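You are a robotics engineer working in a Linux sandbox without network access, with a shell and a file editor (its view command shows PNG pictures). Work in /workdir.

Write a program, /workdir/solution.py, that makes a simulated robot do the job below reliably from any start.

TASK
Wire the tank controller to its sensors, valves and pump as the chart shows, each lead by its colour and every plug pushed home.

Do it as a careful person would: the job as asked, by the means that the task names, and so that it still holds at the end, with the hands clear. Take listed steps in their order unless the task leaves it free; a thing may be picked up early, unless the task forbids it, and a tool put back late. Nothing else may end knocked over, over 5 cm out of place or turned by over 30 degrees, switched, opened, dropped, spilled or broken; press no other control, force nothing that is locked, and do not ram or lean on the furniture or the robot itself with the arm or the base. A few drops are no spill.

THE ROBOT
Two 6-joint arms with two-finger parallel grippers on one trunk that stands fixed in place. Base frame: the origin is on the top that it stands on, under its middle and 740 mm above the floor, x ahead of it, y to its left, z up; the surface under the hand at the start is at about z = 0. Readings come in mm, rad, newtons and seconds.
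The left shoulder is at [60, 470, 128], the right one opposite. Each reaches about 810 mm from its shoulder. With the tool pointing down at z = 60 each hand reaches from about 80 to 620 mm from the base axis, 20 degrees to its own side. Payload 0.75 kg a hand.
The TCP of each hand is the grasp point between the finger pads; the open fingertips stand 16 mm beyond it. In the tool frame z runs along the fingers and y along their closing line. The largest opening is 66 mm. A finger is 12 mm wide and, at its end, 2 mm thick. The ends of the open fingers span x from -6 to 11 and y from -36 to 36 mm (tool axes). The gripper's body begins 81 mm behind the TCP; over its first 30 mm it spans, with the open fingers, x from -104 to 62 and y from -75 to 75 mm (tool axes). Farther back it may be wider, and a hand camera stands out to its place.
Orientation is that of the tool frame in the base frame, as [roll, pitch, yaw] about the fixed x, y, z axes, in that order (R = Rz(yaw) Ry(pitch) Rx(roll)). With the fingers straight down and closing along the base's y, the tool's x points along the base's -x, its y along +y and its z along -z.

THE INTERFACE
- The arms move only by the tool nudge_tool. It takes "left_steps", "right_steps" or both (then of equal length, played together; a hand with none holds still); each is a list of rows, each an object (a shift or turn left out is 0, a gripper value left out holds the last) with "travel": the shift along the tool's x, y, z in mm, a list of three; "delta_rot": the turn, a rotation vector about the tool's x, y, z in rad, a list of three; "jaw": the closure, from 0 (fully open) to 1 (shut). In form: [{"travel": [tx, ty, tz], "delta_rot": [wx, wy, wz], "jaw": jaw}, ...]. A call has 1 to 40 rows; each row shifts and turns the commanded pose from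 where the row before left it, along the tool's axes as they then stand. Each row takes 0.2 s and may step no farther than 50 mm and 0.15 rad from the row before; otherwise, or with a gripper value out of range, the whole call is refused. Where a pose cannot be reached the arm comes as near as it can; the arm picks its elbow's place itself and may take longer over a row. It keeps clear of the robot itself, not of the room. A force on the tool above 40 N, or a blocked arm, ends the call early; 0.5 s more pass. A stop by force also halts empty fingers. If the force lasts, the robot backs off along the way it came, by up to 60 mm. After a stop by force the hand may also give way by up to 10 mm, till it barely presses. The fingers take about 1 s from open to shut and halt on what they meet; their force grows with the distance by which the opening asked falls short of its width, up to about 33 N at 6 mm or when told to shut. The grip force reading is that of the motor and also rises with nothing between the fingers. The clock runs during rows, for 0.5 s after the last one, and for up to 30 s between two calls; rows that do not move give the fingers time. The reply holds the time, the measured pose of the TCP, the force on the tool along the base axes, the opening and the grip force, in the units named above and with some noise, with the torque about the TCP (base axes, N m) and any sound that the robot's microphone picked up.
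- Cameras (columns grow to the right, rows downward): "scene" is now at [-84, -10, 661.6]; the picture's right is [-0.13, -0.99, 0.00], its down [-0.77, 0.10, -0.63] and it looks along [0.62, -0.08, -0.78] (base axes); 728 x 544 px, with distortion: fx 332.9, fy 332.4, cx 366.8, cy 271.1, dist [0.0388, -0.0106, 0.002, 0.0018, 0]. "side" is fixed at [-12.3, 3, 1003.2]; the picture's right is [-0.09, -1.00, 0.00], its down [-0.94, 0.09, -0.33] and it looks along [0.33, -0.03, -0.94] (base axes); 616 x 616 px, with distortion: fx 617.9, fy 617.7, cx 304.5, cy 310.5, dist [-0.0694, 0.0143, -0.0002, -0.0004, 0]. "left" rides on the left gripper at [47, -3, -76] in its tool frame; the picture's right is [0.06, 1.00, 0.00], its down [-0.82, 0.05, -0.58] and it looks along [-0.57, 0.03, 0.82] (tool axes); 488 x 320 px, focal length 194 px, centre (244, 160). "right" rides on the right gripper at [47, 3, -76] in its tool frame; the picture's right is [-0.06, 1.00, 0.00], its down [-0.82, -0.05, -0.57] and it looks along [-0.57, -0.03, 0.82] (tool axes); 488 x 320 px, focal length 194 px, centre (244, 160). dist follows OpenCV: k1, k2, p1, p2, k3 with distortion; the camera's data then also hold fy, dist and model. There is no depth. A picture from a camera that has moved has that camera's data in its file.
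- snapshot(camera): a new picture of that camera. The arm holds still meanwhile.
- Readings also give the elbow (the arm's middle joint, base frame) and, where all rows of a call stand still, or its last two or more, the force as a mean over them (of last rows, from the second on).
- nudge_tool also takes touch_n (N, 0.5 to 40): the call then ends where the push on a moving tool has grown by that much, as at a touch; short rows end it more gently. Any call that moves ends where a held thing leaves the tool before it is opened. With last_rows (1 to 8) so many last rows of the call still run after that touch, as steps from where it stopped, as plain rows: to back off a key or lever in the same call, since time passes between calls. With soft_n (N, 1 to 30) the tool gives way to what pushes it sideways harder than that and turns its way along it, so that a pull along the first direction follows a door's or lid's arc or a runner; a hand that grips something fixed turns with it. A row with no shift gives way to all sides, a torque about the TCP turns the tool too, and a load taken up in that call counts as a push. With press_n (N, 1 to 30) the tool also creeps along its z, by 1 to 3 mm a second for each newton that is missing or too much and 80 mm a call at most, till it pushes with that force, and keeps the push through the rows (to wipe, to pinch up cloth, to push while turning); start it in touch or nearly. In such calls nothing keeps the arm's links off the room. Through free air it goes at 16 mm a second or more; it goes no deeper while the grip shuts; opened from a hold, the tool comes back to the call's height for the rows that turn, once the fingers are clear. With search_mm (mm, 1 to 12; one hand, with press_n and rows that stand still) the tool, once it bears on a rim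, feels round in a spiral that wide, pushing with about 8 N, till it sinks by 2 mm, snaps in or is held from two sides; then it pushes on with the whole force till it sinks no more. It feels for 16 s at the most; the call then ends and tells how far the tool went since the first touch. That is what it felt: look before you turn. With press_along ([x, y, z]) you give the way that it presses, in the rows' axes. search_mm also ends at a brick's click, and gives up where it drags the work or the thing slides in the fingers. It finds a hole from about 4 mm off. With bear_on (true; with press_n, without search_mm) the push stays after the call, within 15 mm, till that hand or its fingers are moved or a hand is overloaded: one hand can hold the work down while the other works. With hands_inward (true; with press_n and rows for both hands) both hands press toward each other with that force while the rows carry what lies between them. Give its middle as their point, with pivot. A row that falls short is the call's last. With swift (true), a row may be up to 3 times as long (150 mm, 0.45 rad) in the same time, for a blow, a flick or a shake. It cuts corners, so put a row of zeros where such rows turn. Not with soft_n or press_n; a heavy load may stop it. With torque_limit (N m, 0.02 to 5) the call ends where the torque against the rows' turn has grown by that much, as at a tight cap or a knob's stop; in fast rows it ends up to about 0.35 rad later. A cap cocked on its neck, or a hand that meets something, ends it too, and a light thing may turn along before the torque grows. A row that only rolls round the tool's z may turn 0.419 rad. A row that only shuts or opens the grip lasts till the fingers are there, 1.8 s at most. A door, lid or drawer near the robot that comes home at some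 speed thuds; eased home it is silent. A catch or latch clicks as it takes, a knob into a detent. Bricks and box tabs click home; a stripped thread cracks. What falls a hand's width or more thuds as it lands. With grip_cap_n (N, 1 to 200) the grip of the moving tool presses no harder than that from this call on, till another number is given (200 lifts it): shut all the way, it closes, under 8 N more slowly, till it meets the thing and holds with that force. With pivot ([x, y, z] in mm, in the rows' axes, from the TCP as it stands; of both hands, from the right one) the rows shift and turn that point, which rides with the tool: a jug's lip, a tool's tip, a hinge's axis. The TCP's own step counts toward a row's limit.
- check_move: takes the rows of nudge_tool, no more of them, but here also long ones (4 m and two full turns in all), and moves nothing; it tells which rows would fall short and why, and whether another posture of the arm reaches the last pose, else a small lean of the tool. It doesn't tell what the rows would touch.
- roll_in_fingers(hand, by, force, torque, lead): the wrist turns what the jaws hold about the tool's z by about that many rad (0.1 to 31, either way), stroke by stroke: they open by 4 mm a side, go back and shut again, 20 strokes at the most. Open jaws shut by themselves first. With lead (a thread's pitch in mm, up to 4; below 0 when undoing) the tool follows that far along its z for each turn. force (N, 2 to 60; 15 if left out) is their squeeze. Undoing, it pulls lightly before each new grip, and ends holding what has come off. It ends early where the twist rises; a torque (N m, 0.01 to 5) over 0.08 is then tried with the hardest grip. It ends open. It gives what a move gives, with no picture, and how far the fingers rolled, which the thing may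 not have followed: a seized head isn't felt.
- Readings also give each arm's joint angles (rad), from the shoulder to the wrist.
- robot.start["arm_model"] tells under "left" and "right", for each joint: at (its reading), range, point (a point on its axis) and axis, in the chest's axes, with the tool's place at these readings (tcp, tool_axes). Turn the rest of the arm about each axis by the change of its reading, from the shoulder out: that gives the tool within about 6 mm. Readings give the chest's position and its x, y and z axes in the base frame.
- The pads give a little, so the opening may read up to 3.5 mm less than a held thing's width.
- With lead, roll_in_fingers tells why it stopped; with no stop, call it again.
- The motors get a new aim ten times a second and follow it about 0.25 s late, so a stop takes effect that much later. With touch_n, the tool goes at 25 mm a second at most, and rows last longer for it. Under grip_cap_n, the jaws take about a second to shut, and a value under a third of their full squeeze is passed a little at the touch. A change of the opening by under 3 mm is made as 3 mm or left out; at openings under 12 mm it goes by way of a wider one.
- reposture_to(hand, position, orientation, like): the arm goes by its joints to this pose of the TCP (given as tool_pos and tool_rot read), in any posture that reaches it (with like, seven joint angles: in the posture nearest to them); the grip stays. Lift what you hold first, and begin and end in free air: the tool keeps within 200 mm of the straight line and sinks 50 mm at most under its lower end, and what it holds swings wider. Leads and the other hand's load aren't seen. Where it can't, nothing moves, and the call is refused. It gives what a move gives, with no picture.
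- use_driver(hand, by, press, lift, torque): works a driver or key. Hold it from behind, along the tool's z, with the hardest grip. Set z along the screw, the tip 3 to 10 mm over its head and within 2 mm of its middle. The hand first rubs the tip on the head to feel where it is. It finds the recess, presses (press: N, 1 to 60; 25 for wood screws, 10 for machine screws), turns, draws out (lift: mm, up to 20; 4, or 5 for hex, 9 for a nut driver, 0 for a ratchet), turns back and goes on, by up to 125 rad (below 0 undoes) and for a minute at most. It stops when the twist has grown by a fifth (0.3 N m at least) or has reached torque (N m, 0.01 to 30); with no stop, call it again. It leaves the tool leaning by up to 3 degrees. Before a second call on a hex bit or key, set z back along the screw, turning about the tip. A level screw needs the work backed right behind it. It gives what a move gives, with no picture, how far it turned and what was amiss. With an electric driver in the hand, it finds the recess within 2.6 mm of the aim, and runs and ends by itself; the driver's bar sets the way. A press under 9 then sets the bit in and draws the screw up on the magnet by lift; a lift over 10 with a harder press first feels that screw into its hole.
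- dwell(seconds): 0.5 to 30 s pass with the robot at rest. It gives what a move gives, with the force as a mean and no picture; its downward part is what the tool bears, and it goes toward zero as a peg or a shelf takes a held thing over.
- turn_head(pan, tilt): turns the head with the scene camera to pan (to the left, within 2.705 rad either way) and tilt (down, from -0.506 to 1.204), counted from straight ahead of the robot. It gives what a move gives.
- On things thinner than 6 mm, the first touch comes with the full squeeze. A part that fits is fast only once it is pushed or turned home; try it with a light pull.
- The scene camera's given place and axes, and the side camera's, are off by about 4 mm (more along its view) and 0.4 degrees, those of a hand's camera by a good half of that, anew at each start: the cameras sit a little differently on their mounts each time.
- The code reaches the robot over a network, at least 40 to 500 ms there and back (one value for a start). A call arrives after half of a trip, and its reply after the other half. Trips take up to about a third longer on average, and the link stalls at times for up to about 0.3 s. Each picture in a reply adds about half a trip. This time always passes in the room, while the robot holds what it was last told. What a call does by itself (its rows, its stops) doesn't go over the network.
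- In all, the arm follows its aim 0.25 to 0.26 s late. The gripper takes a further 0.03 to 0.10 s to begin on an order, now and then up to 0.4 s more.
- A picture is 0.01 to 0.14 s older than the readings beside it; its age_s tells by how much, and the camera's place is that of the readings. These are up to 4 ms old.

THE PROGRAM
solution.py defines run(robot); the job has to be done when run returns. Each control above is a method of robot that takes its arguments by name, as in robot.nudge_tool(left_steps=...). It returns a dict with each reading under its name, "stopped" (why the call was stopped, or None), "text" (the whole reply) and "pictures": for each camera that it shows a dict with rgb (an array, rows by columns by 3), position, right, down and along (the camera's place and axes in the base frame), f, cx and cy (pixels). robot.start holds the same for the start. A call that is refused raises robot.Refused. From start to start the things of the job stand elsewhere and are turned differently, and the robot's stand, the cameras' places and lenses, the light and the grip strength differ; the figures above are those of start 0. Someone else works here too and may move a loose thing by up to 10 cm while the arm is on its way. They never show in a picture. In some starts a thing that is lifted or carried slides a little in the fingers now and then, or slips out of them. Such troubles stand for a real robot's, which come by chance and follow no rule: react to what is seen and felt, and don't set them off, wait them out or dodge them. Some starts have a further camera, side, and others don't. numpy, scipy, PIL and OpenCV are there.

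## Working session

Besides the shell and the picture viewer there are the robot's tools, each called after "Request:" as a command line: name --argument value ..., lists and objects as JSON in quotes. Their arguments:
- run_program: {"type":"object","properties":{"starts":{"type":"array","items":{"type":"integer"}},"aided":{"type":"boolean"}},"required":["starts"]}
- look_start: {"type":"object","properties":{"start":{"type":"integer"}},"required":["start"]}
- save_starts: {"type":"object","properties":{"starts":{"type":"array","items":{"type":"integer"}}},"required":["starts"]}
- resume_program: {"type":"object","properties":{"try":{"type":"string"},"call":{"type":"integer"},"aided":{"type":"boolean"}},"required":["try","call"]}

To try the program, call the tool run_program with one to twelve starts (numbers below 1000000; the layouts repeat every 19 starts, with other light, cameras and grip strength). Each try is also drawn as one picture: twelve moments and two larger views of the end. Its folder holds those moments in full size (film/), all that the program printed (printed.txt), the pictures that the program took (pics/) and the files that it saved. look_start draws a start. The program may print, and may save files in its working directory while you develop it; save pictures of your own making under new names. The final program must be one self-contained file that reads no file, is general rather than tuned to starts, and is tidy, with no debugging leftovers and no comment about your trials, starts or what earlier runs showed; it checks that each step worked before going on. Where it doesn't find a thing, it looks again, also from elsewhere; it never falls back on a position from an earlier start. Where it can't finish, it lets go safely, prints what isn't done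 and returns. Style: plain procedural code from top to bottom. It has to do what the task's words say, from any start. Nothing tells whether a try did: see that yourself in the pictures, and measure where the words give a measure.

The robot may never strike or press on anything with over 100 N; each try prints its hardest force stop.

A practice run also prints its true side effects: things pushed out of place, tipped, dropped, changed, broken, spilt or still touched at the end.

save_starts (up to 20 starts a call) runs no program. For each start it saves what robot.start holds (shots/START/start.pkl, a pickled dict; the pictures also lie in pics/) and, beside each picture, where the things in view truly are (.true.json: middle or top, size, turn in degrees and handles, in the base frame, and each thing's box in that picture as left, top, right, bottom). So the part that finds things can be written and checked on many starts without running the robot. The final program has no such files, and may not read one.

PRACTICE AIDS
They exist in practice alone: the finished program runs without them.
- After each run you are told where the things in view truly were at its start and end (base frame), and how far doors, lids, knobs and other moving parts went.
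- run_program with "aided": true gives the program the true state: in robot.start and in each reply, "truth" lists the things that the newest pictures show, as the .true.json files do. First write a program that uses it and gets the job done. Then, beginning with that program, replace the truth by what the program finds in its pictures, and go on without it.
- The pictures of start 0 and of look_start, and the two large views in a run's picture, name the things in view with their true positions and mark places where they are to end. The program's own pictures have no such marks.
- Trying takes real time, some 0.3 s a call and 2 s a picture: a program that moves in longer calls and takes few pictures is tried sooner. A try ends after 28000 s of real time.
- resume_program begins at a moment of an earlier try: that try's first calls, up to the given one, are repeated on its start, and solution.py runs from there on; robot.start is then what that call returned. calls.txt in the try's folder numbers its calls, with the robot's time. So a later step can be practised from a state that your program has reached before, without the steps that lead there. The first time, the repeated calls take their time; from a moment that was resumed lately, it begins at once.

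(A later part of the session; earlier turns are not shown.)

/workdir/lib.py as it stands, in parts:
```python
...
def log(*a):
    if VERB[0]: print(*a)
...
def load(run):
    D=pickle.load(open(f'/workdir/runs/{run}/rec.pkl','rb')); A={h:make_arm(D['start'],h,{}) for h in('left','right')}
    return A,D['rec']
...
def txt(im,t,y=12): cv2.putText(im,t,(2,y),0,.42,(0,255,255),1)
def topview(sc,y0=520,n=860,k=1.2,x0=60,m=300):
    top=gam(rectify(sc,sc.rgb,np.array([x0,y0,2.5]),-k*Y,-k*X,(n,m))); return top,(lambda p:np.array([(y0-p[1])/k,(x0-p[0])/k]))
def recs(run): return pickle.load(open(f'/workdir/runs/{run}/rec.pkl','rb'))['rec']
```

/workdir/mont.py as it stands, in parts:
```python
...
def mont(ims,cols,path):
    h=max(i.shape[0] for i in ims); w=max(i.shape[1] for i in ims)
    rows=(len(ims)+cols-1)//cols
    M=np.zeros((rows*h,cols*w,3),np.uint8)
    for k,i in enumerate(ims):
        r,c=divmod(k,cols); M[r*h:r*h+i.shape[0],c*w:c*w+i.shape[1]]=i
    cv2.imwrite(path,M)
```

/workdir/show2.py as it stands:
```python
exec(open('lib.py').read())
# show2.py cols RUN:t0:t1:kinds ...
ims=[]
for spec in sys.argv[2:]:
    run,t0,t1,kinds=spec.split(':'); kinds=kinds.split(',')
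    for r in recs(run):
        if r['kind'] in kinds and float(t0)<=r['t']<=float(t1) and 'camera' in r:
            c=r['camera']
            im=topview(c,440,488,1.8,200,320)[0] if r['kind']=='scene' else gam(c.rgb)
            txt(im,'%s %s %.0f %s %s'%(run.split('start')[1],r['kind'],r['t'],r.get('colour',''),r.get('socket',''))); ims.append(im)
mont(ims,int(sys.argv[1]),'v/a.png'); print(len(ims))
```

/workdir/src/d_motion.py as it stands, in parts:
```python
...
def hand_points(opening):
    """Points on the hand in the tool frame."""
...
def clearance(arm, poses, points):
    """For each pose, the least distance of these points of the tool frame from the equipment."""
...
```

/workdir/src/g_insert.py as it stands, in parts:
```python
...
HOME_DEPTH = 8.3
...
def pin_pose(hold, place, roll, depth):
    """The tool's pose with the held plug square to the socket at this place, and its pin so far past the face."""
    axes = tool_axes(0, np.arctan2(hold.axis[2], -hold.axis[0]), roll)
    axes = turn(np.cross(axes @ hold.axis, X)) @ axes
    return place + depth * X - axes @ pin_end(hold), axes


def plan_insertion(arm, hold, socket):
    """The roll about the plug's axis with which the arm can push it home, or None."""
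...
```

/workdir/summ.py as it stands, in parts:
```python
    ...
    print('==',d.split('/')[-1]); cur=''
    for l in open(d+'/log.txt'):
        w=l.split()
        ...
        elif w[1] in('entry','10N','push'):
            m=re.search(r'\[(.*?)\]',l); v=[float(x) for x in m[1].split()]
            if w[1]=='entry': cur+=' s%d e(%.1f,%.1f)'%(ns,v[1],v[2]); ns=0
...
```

View /workdir/v/a.png

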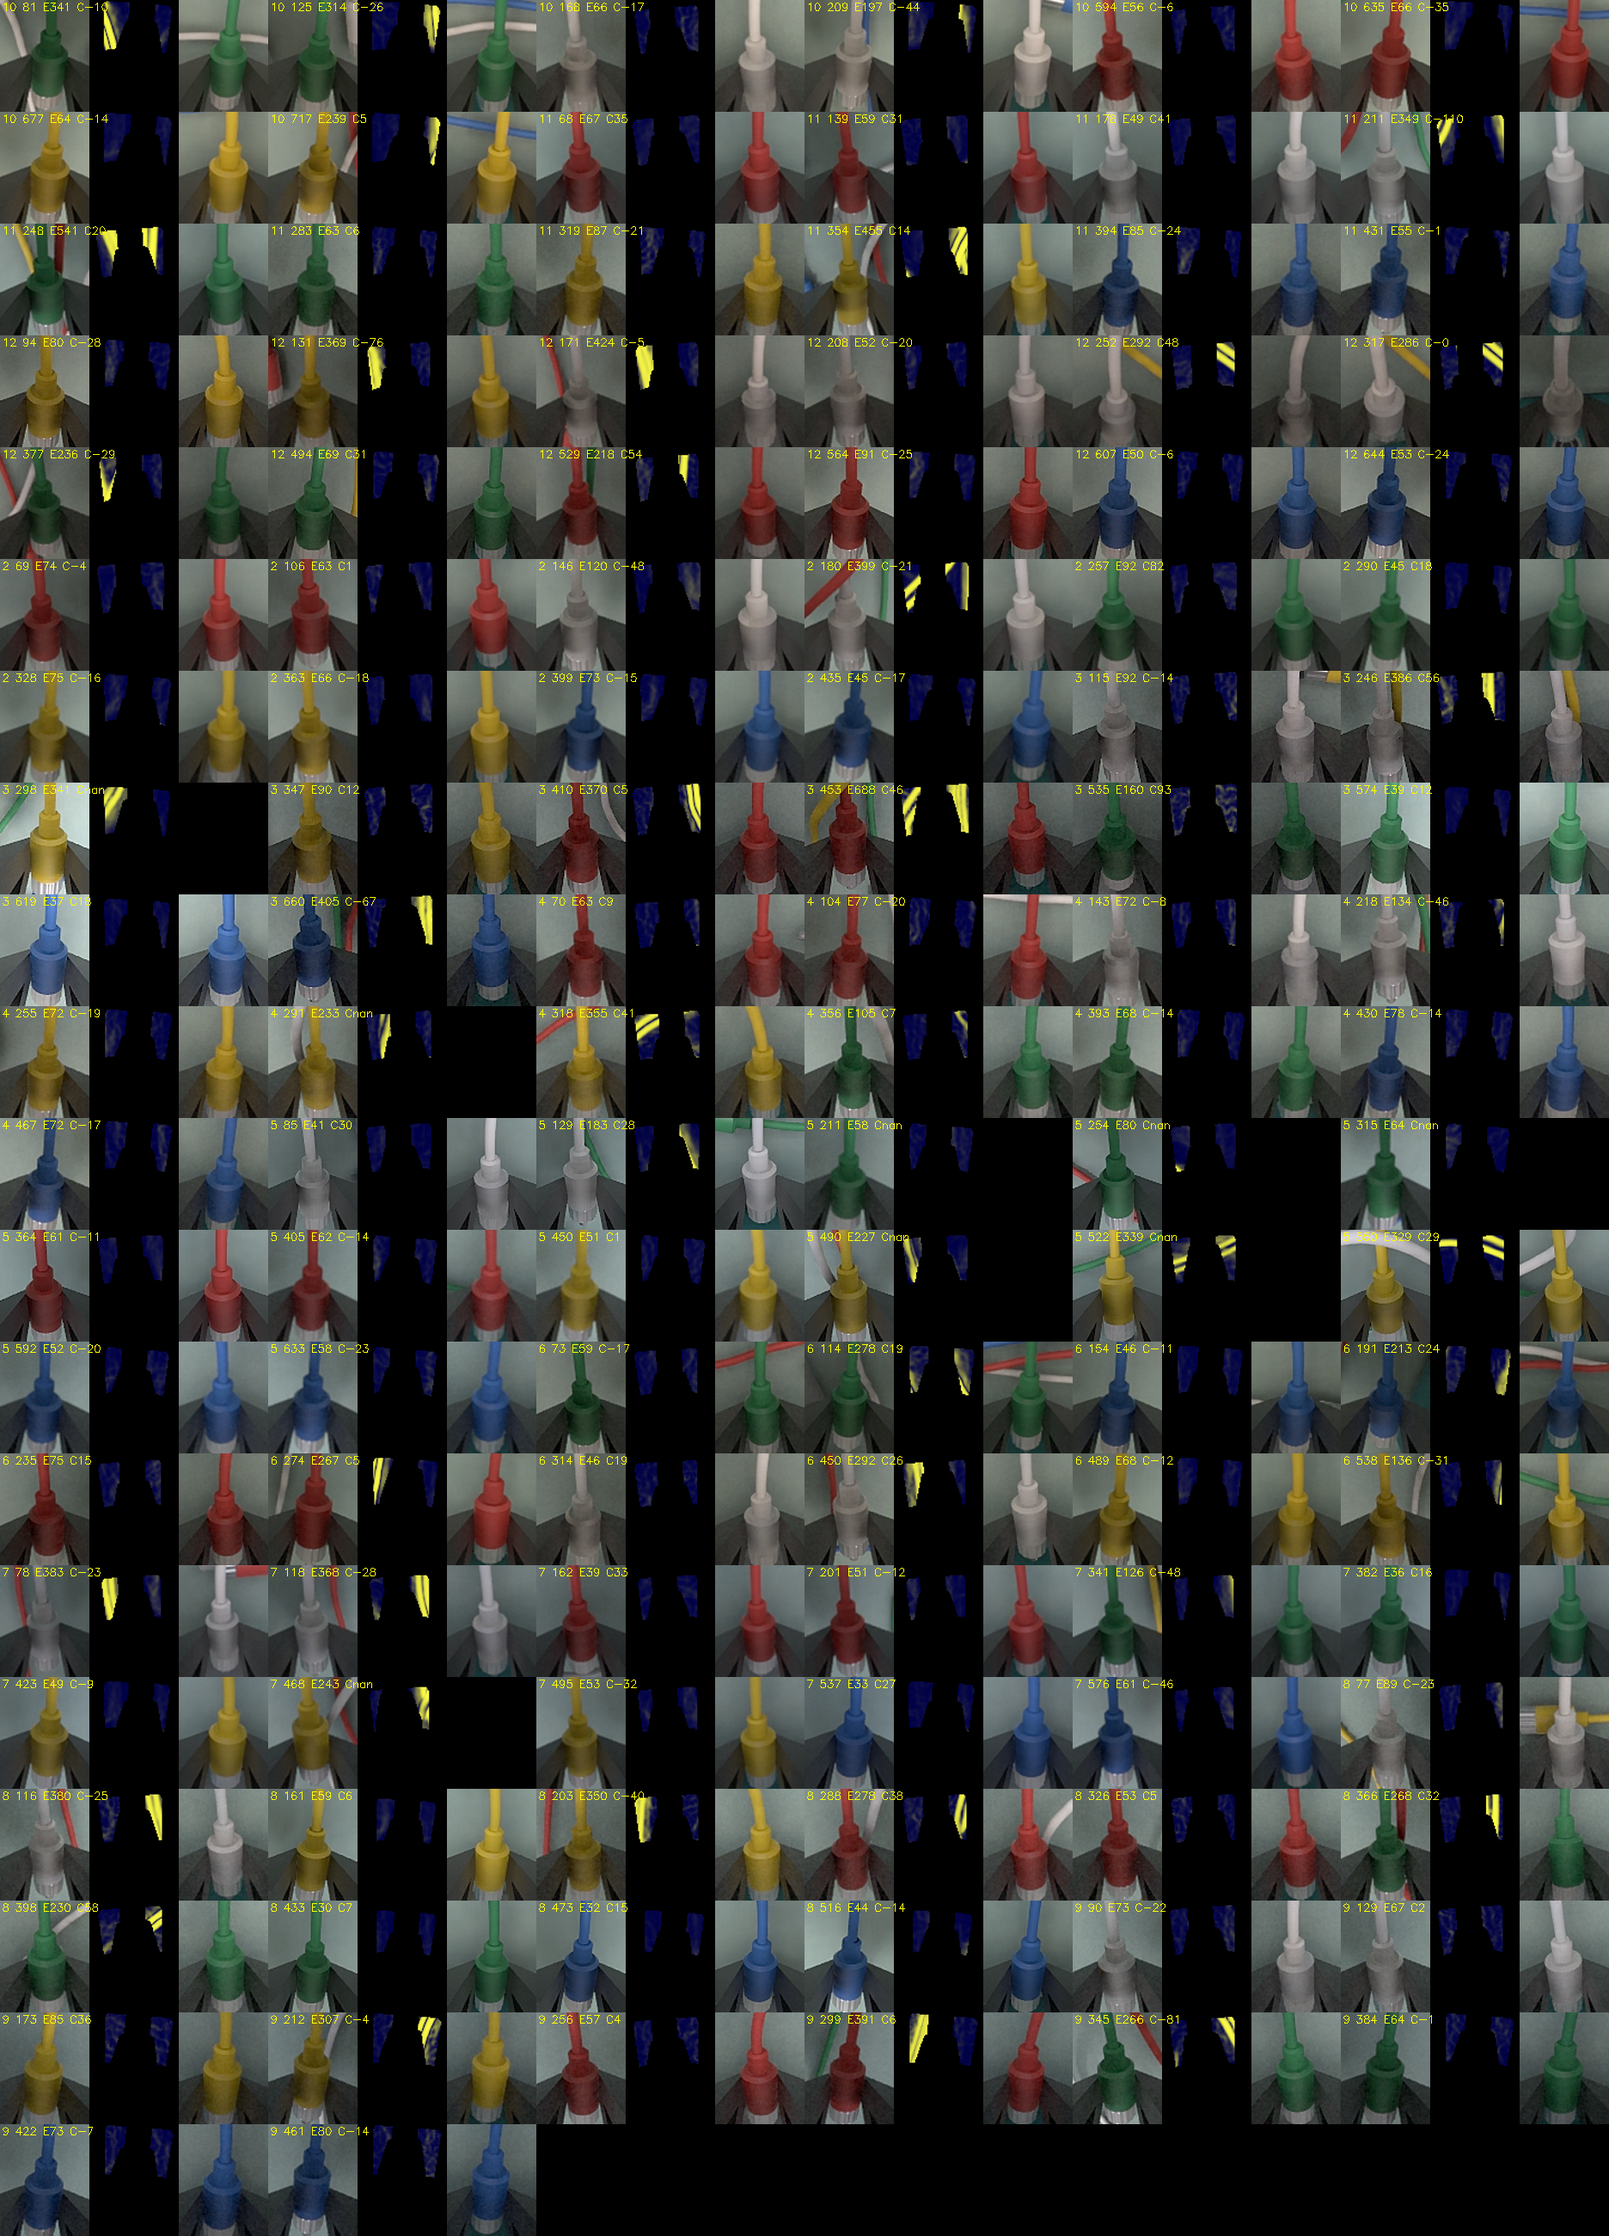

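```bash
cd /workdir; python3 show2.py 4 018_start6:350:440:scene,plug 018_start7:242:295:scene,plug | tail -1; cat > show3.py <<'E'
exec(open('lib.py').read())
# show3.py cols RUN:t,t,t:y0:x0   zoomed top views
ims=[]
for spec in sys.argv[2:]:
    run,ts,y0=spec.split(':'); R=recs(run)
    for t in map(float,ts.split(',')):
        r=min((r for r in R if r['kind']=='scene'),key=lambda r:abs(r['t']-t))
        im=topview(r['camera'],float(y0)+240,440,1.1,50,270)[0]; txt(im,'%s %.0f'%(run.split('start')[1],r['t'])); ims.append(im)
mont(ims,int(sys.argv[1]),'v/a.png')
E
python3 show3.py 4 018_start6:351,371,404,436:80 018_start7:243,263,294,326:-200 018_start12:196,240,306,408:-80 018_start12:430,453,480,684:0
```

```text
13
```

View /workdir/v/a.png

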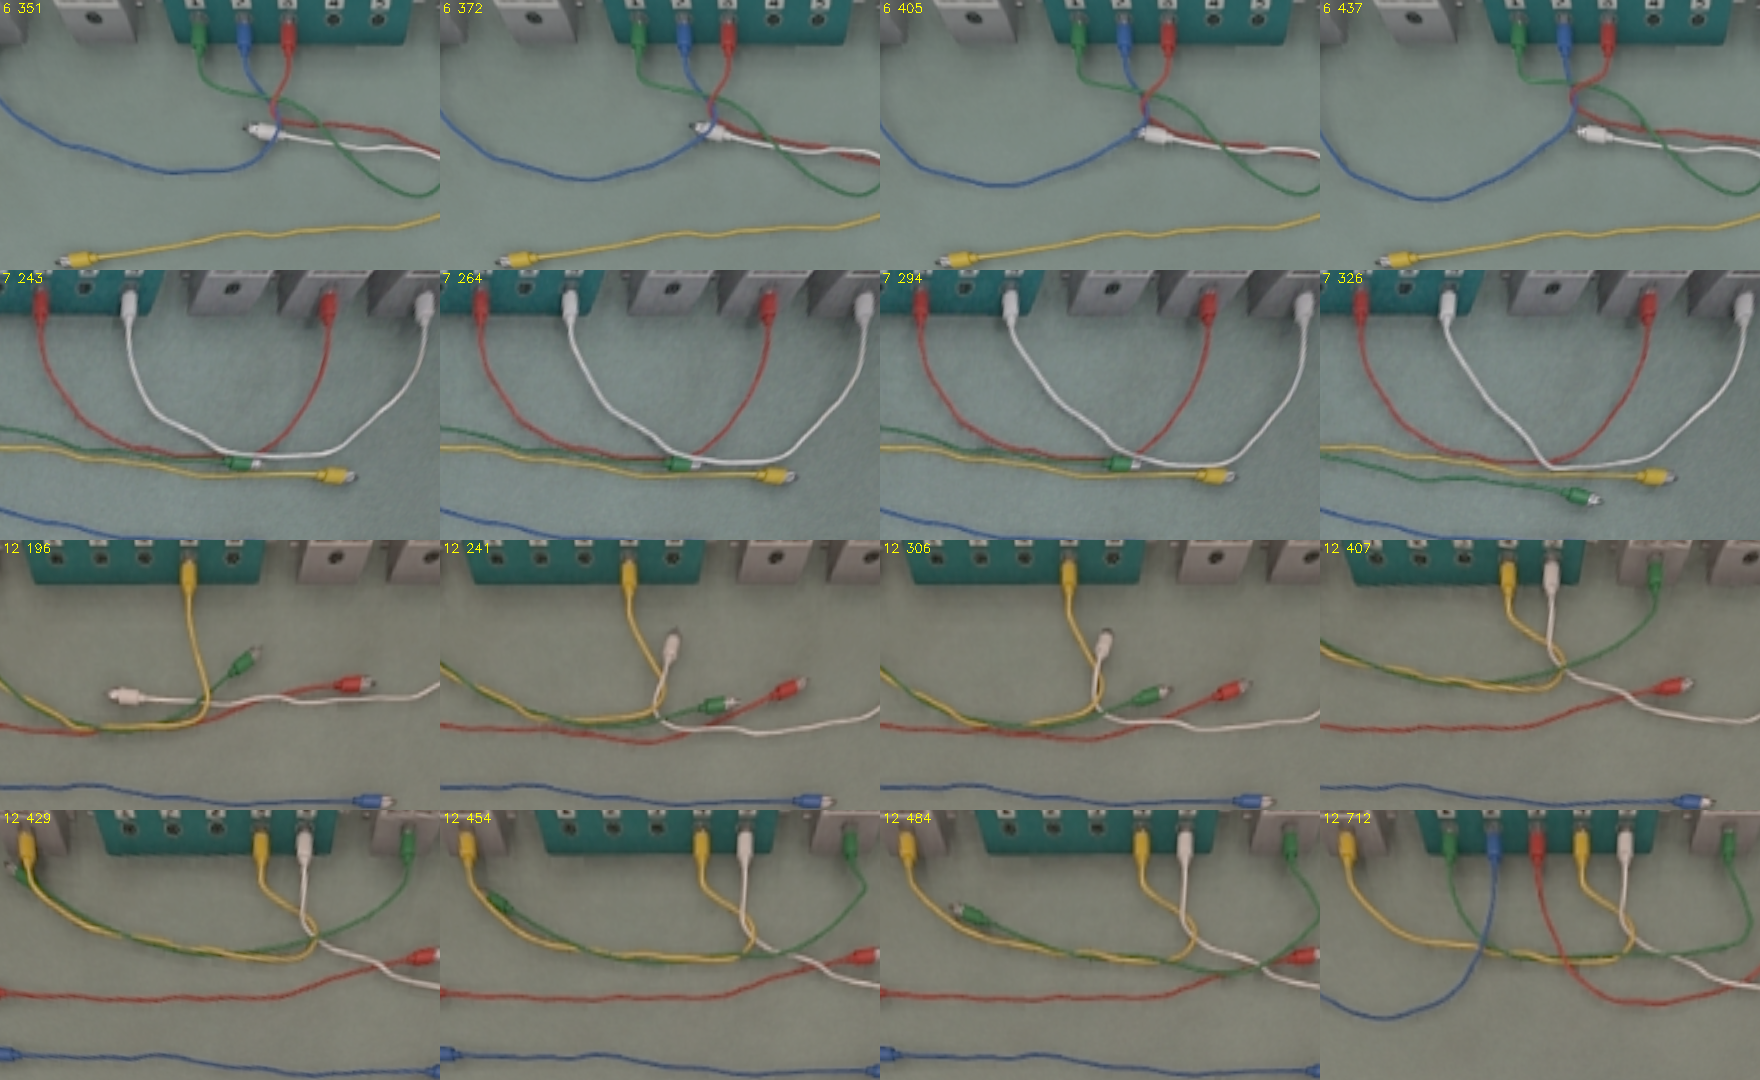

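```bash
cd /workdir; cat > t20.py <<'E'
exec(open('lib.py').read())
import re
rows=[]
for d in sorted(glob.glob('runs/01[8-9]_start*')+glob.glob('runs/02*_start*')):
    run=d[5:]; A,R=load(run); L=open(d+'/log.txt').read().split('\n')
    for r in R:
        if r['kind'] in('home','miss'):
            a=A[r['arm']]; a.fit=r['fit']; h=r['holding']; a.seated={}
            seg=[l for l in L if l[:6].strip().replace('.','').isdigit() and r['t']-13<float(l[:6])<=r['t']+.05]
            k=[i for i,l in enumerate(seg) if ' entry ' in l]
            if not k: continue
            seg=seg[k[-1]:]; f=[int(l.split()[2]) for l in seg if ' push ' in l]
            e=[float(x) for x in re.search(r'\[(.*?)\]',seg[0])[1].split()]
            roll=plan_insertion(a,h,r['socket']) or 0
            c=clearance(a,[pin_pose(h,r['place'],roll,HOME_DEPTH)],hand_points(14))[0]
            rows.append((int(run.split('start')[1]),r['t'],r['socket'],r['arm'][0]=='l',r['kind']=='home',max(f) if f else 0,sum('blocked' in l for l in seg),c,np.degrees(np.arcsin(h.axis[2])),h.centre[0],h.centre[2],roll,e[1],e[2]))
rows=np.array(rows); np.set_printoptions(precision=1)
print('start t socket left home force blocked clear lean hx hz roll ey ez')
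print(rows[(rows[:,5]>24)|(rows[:,4]==0)])
for f in(18,24,29): m=(rows[:,5]==f)&(rows[:,4]==1); print(f,m.sum(),rows[m,6:].mean(0),rows[m,7].min())
for s in range(10): m=(rows[:,2]==s)&(rows[:,4]==1); print(s,rows[m,5].astype(int))
E
python3 t20.py; python3 show2.py 4 018_start12:208:300:hold,miss
```

```text
start t socket left home force blocked clear lean hx hz roll ey ez
[[ 10.  739.    3.    1.    1.   29.    3.    7.8  15.3   2.2  11.1   0.    0.   -0. ]
 [ 12.  227.5   4.    0.    0.   34.    3.    5.   11.1   3.   10.4   0.    0.8  -0.7]
 [ 12.  263.3   4.    0.    0.    0.    0.   10.8  25.6  -0.6   5.9   0.    0.5  -0.6]
 [ 12.  271.    4.    0.    0.    0.    0.   11.6  24.7  -0.8   6.2   0.    0.7  -0.3]
 [ 12.  278.2   4.    0.    0.    0.    0.   11.6  23.3  -1.    6.1   0.    0.7  -0.8]
 [ 12.  286.6   4.    0.    0.    0.    0.   11.5  21.9  -0.7   5.8   0.    0.9   0.2]
 [ 12.  293.6   4.    0.    0.    0.    0.   11.9  20.6  -0.8   5.7   0.    0.9  -0.4]
 [ 12.  330.4   4.    0.    0.    0.    0.    2.1  33.9   6.5   2.6   0.    0.6  -1.1]
 [ 12.  343.2   4.    0.    0.    0.    0.    2.6  31.1   6.5   2.9   0.    0.9   0.9]
 [  3.  362.7   3.    0.    0.    0.    0.    8.4  17.3   3.3  10.8   0.   -0.2  -1.1]
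 [  3.  372.5   3.    0.    0.    0.    0.    6.3  14.2   3.2  10.8   0.    0.3  -0.3]
 [  6.  212.7   1.    1.    1.   29.    2.   14.9  22.7   0.2  17.6   0.   -0.9   1.5]
 [  6.  504.7   6.    1.    0.    0.    0.   11.3  14.2  -0.1  12.2   0.   -1.6  -1. ]]
18 81 [ 0.   8.1 14.2  2.5 11.5 -0.   0.1 -0.1] 1.9901308013761891
24 25 [ 0.5  8.6 14.8  2.1 11.8  0.   0.2 -0.3] 2.7014972181353496
29 2 [ 2.5 11.4 19.   1.2 14.3  0.  -0.5  0.8] 7.84964544504413
0 [24 18 18 18 18 18 18 18 18 18 18]
1 [18 18 18 18 18 24 29 18 18 24]
2 [18 24 24 18 24 18 18 18 18 18 24]
3 [29 18 24 18 18 24 18 18 24 18 18]
4 [18 18 24 18 18 18 18 18 18 24 24]
5 [18 24 18 18 24 18 18 18 18 18]
6 [18 18 24 18 18 18 18 24 18 18 18]
7 [18 18 24 18 18 18 24 24 24 18 18]
8 [18 18 18 18 18 18 18 18 18 18 24]
9 [18 18 18 18 18 18 24 18 24 18 24]
13
```

View /workdir/v/a.png

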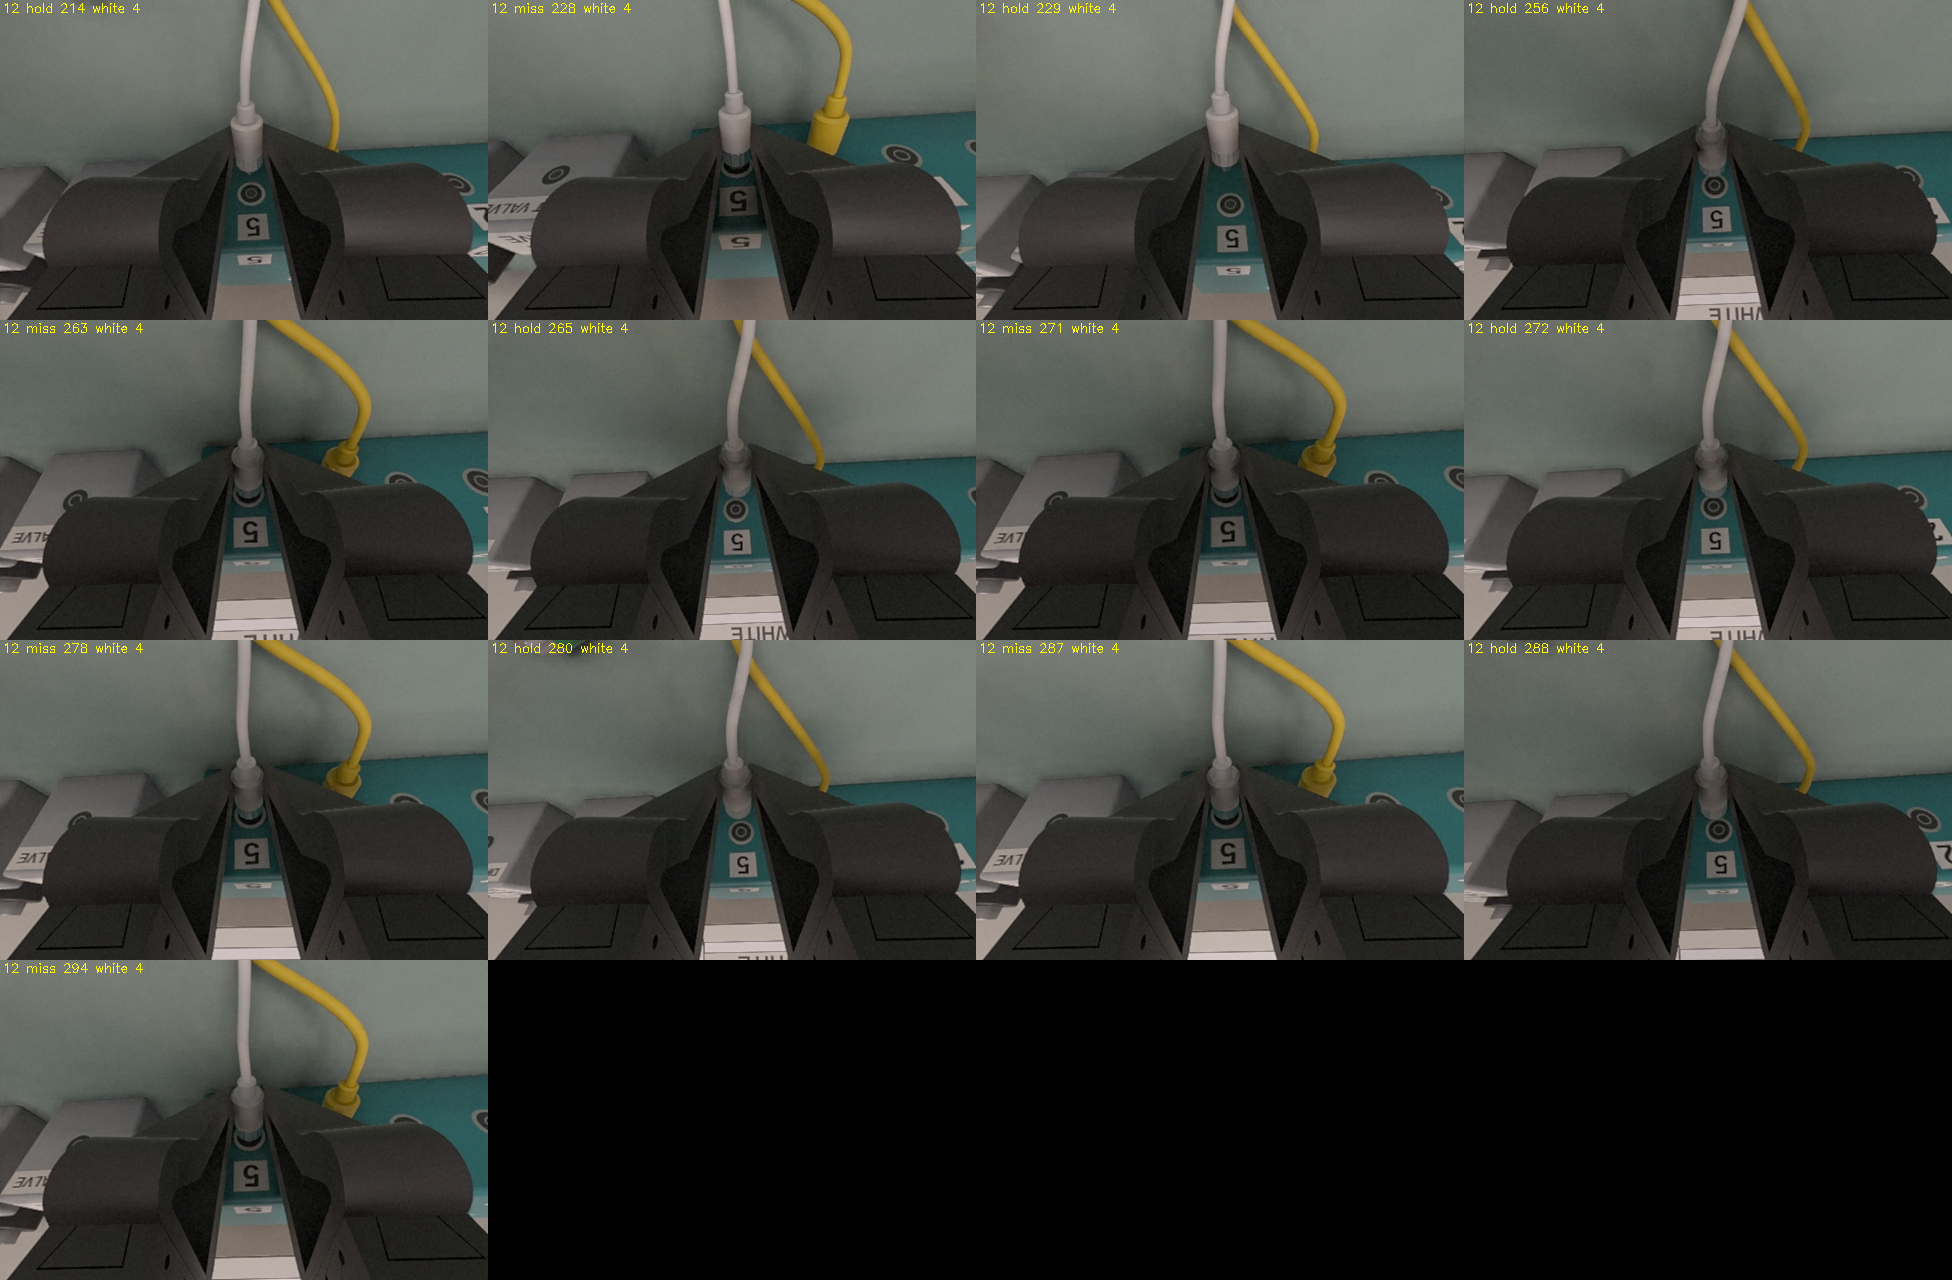

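```bash
cd /workdir; L(){ echo "== $1"; awk -v a=$2 -v b=$3 '$1>=a && $1<=b' runs/018_start$1/log.txt | grep -v "settle" | cut -c1-230; }; L 3 142 158; L 9 61 76; L 6 559 568; L 12 683 700; python3 show2.py 3 018_start3:142:150:scene,plug 018_start9:61:70:scene,plug 018_start2:206:225:scene,plug; grep -h " check [a-z]" runs/018_*/log.txt | sed 's/.*\[ *\([-0-9.]*\) .*\] /\1 /' | sort -n | awk '{printf "%s(%s) ",$1,$2}'
```

```text
== 3
 142.1 connect white 4 [(array([-70.,  29.,   7.]), 75, np.float64(0.82))]
 142.1   grasp {'lean': 0.26, 'roll': 0.0, 'along': 0.0, 'opening': 28.0, 'floor': 0.0, 'flip': 0.0, 'cost': 0.0}
 147.3   seen white [-72.9  23.3   9.1] 77.3 rough 0.95 fit 0.85 tilt 0.1 [ 0.6 -2.7  1.7]
 147.3   grasp {'lean': 0.26, 'roll': 0.0, 'along': 0.0, 'opening': 28.0, 'floor': 3.5, 'flip': 0.0, 'cost': 4.0}
 149.6 TROUBLE the white plug is not where it was
 156.5 connect white 4 [(array([-70.,  29.,   7.]), 75, np.float64(0.83))]
 156.5   grasp {'lean': 0.26, 'roll': 0.0, 'along': 0.0, 'opening': 28.0, 'floor': 0.0, 'flip': 0.0, 'cost': 0.0}
== 9
  61.8 chart [1 2 0 3 4] [2 0 3 1 4] 
  61.8 connect white 9 [(array([-59., 313.,   7.]), 90, np.float64(0.93)), (array([ -60., -182.,    7.]), -90, np.float64(0.87))]
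  61.8   grasp {'lean': 0.26, 'roll': 0.0, 'along': 0.0, 'opening': 28.0, 'floor': 0.0, 'flip': 0.0, 'cost': 0.0}
  68.7   seen white [ -60.7 -174.     9.5] -90.5 rough 0.86 fit 0.85 tilt 0.5 [1.8 2.  2. ]
  68.7   grasp {'lean': 0.26, 'roll': 0.0, 'along': 0.0, 'opening': 28.0, 'floor': 0.0, 'flip': 0.0, 'cost': 0.0}
  70.7 TROUBLE the white plug is not where it was
== 6
 560.2 connect check 2
 563.9    TEXT ['left hand out of reach, approached as far as the arm can: row 14 (row 14: the arm would meet the other arm; short by 27.0 mm and 0.017 rad)']
 563.9   socket [-0.1 -0.2  0.1] 9 1.0
 563.9   check red 2 [ 0.2 -0.1  0. ] 0.85 0.78
 563.9 connect check 1
 566.1   socket [ 0.3 -0.2  0.1] 16 1.0
 566.1   check blue 1 [-0.7 -0.4 -0. ] 0.75 0.74
 566.1 connect check 0
== 12
 684.5   socket [ 0.  -0.2  0.1] 36 1.0
 684.5   check white 4 [-0.3  0.2  0.1] 0.81 0.64
 684.5 connect check 7
 686.7   socket [ 0.2  0.3 -0.1] 17 1.0
 686.7   check green 7 [-1.5 -1.5 -0. ] 0.75 0.72
 689.6   down [-0.3 -0.5 -0.2]
 690.8     entry [ 6.6 -0.2 -0.5] F [0.  1.7 2.6] w 13.7 
 692.0     10N [ 6.7 -0.1 -0.6] F [-12.5  -3.4   0.8] w 13.7 
 693.9     push 18 [ 7.6  0.2 -0.7] F [-7.   0.2  4.5] w 13.4 
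 695.9     push 24 [ 7.6  0.3 -0.7] F [-6.8  0.7  3.8] w 13.4 
 697.9     push 29 [ 7.7  0.4 -0.7] F [-6.4  1.   2.7] w 13.4 
 699.5 STOPPED stopped in row 6 (right hand): the arm was blocked; the commanded pose is now the measured one
 699.5     push 34 [ 8.8  0.2 -0.2] F [1.6 0.9 1.8] w 13.4 
11
-1.5(0.75) -1.(0.82) -1.(0.84) -0.9(0.75) -0.9(0.78) -0.9(0.87) -0.8(0.85) -0.8(0.97) -0.7(0.74) -0.7(0.75) -0.7(0.87) -0.7(0.88) -0.7(0.88) -0.7(0.9) -0.6(0.71) -0.6(0.79) -0.5(0.75) -0.5(0.84) -0.5(0.88) -0.5(0.9) -0.5(0.91) -0.5(0.93) -0.4(0.82) -0.4(0.85) -0.4(0.87) -0.4(0.88) -0.3(0.81) -0.3(0.84) -0.3(0.84) -0.3(0.85) -0.3(0.87) -0.3(0.87) -0.3(0.88) -0.3(0.9) -0.3(0.9) -0.3(0.91) -0.3(0.93) -0.2(0.76) -0.2(0.78) -0.2(0.79) -0.2(0.85) -0.2(0.85) -0.2(0.85) -0.2(0.88) -0.2(0.88) -0.2(0.88) -0.2(0.9) -0.2(0.9) -0.2(0.91) -0.1(0.76) -0.1(0.78) -0.1(0.79) -0.1(0.81) -0.1(0.84) -0.1(0.84) -0.1(0.87) -0.1(0.87) -0.1(0.87) -0.1(0.87) -0.1(0.88) -0.1(0.9) -0.1(0.91) -0.1(0.91) -0.1(0.93) -0.(0.72) -0.(0.81) -0.(0.84) -0.(0.85) -0.(0.88) -0.(0.88) 0.(0.75) 0.(0.81) 0.(0.81) 0.(0.84) 0.(0.85) 0.(0.88) 0.(0.9) 0.(0.9) 0.(0.93) 0.1(0.76) 0.1(0.82) 0.1(0.85) 0.1(0.85) 0.1(0.85) 0.1(0.87) 0.1(0.87) 0.1(0.87) 0.1(0.88) 0.1(0.9) 0.1(0.9) 0.1(0.93) 0.2(0.75) 0.2(0.84) 0.2(0.85) 0.2(0.85) 0.2(0.85) 0.2(0.87) 0.2(0.87) 0.2(0.88) 0.2(0.91) 0.2(0.91) 0.2(0.93) 0.3(0.82) 0.3(0.84) 0.3(0.85) 0.3(0.85) 0.3(0.88) 0.3(0.88) 0.3(0.88) 0.3(0.91) 0.3(0.94) 0.4(0.79) 0.4(0.82) 0.4(0.85) 0.5(0.85) 0.6(0.79) 0.6(0.9) 
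```

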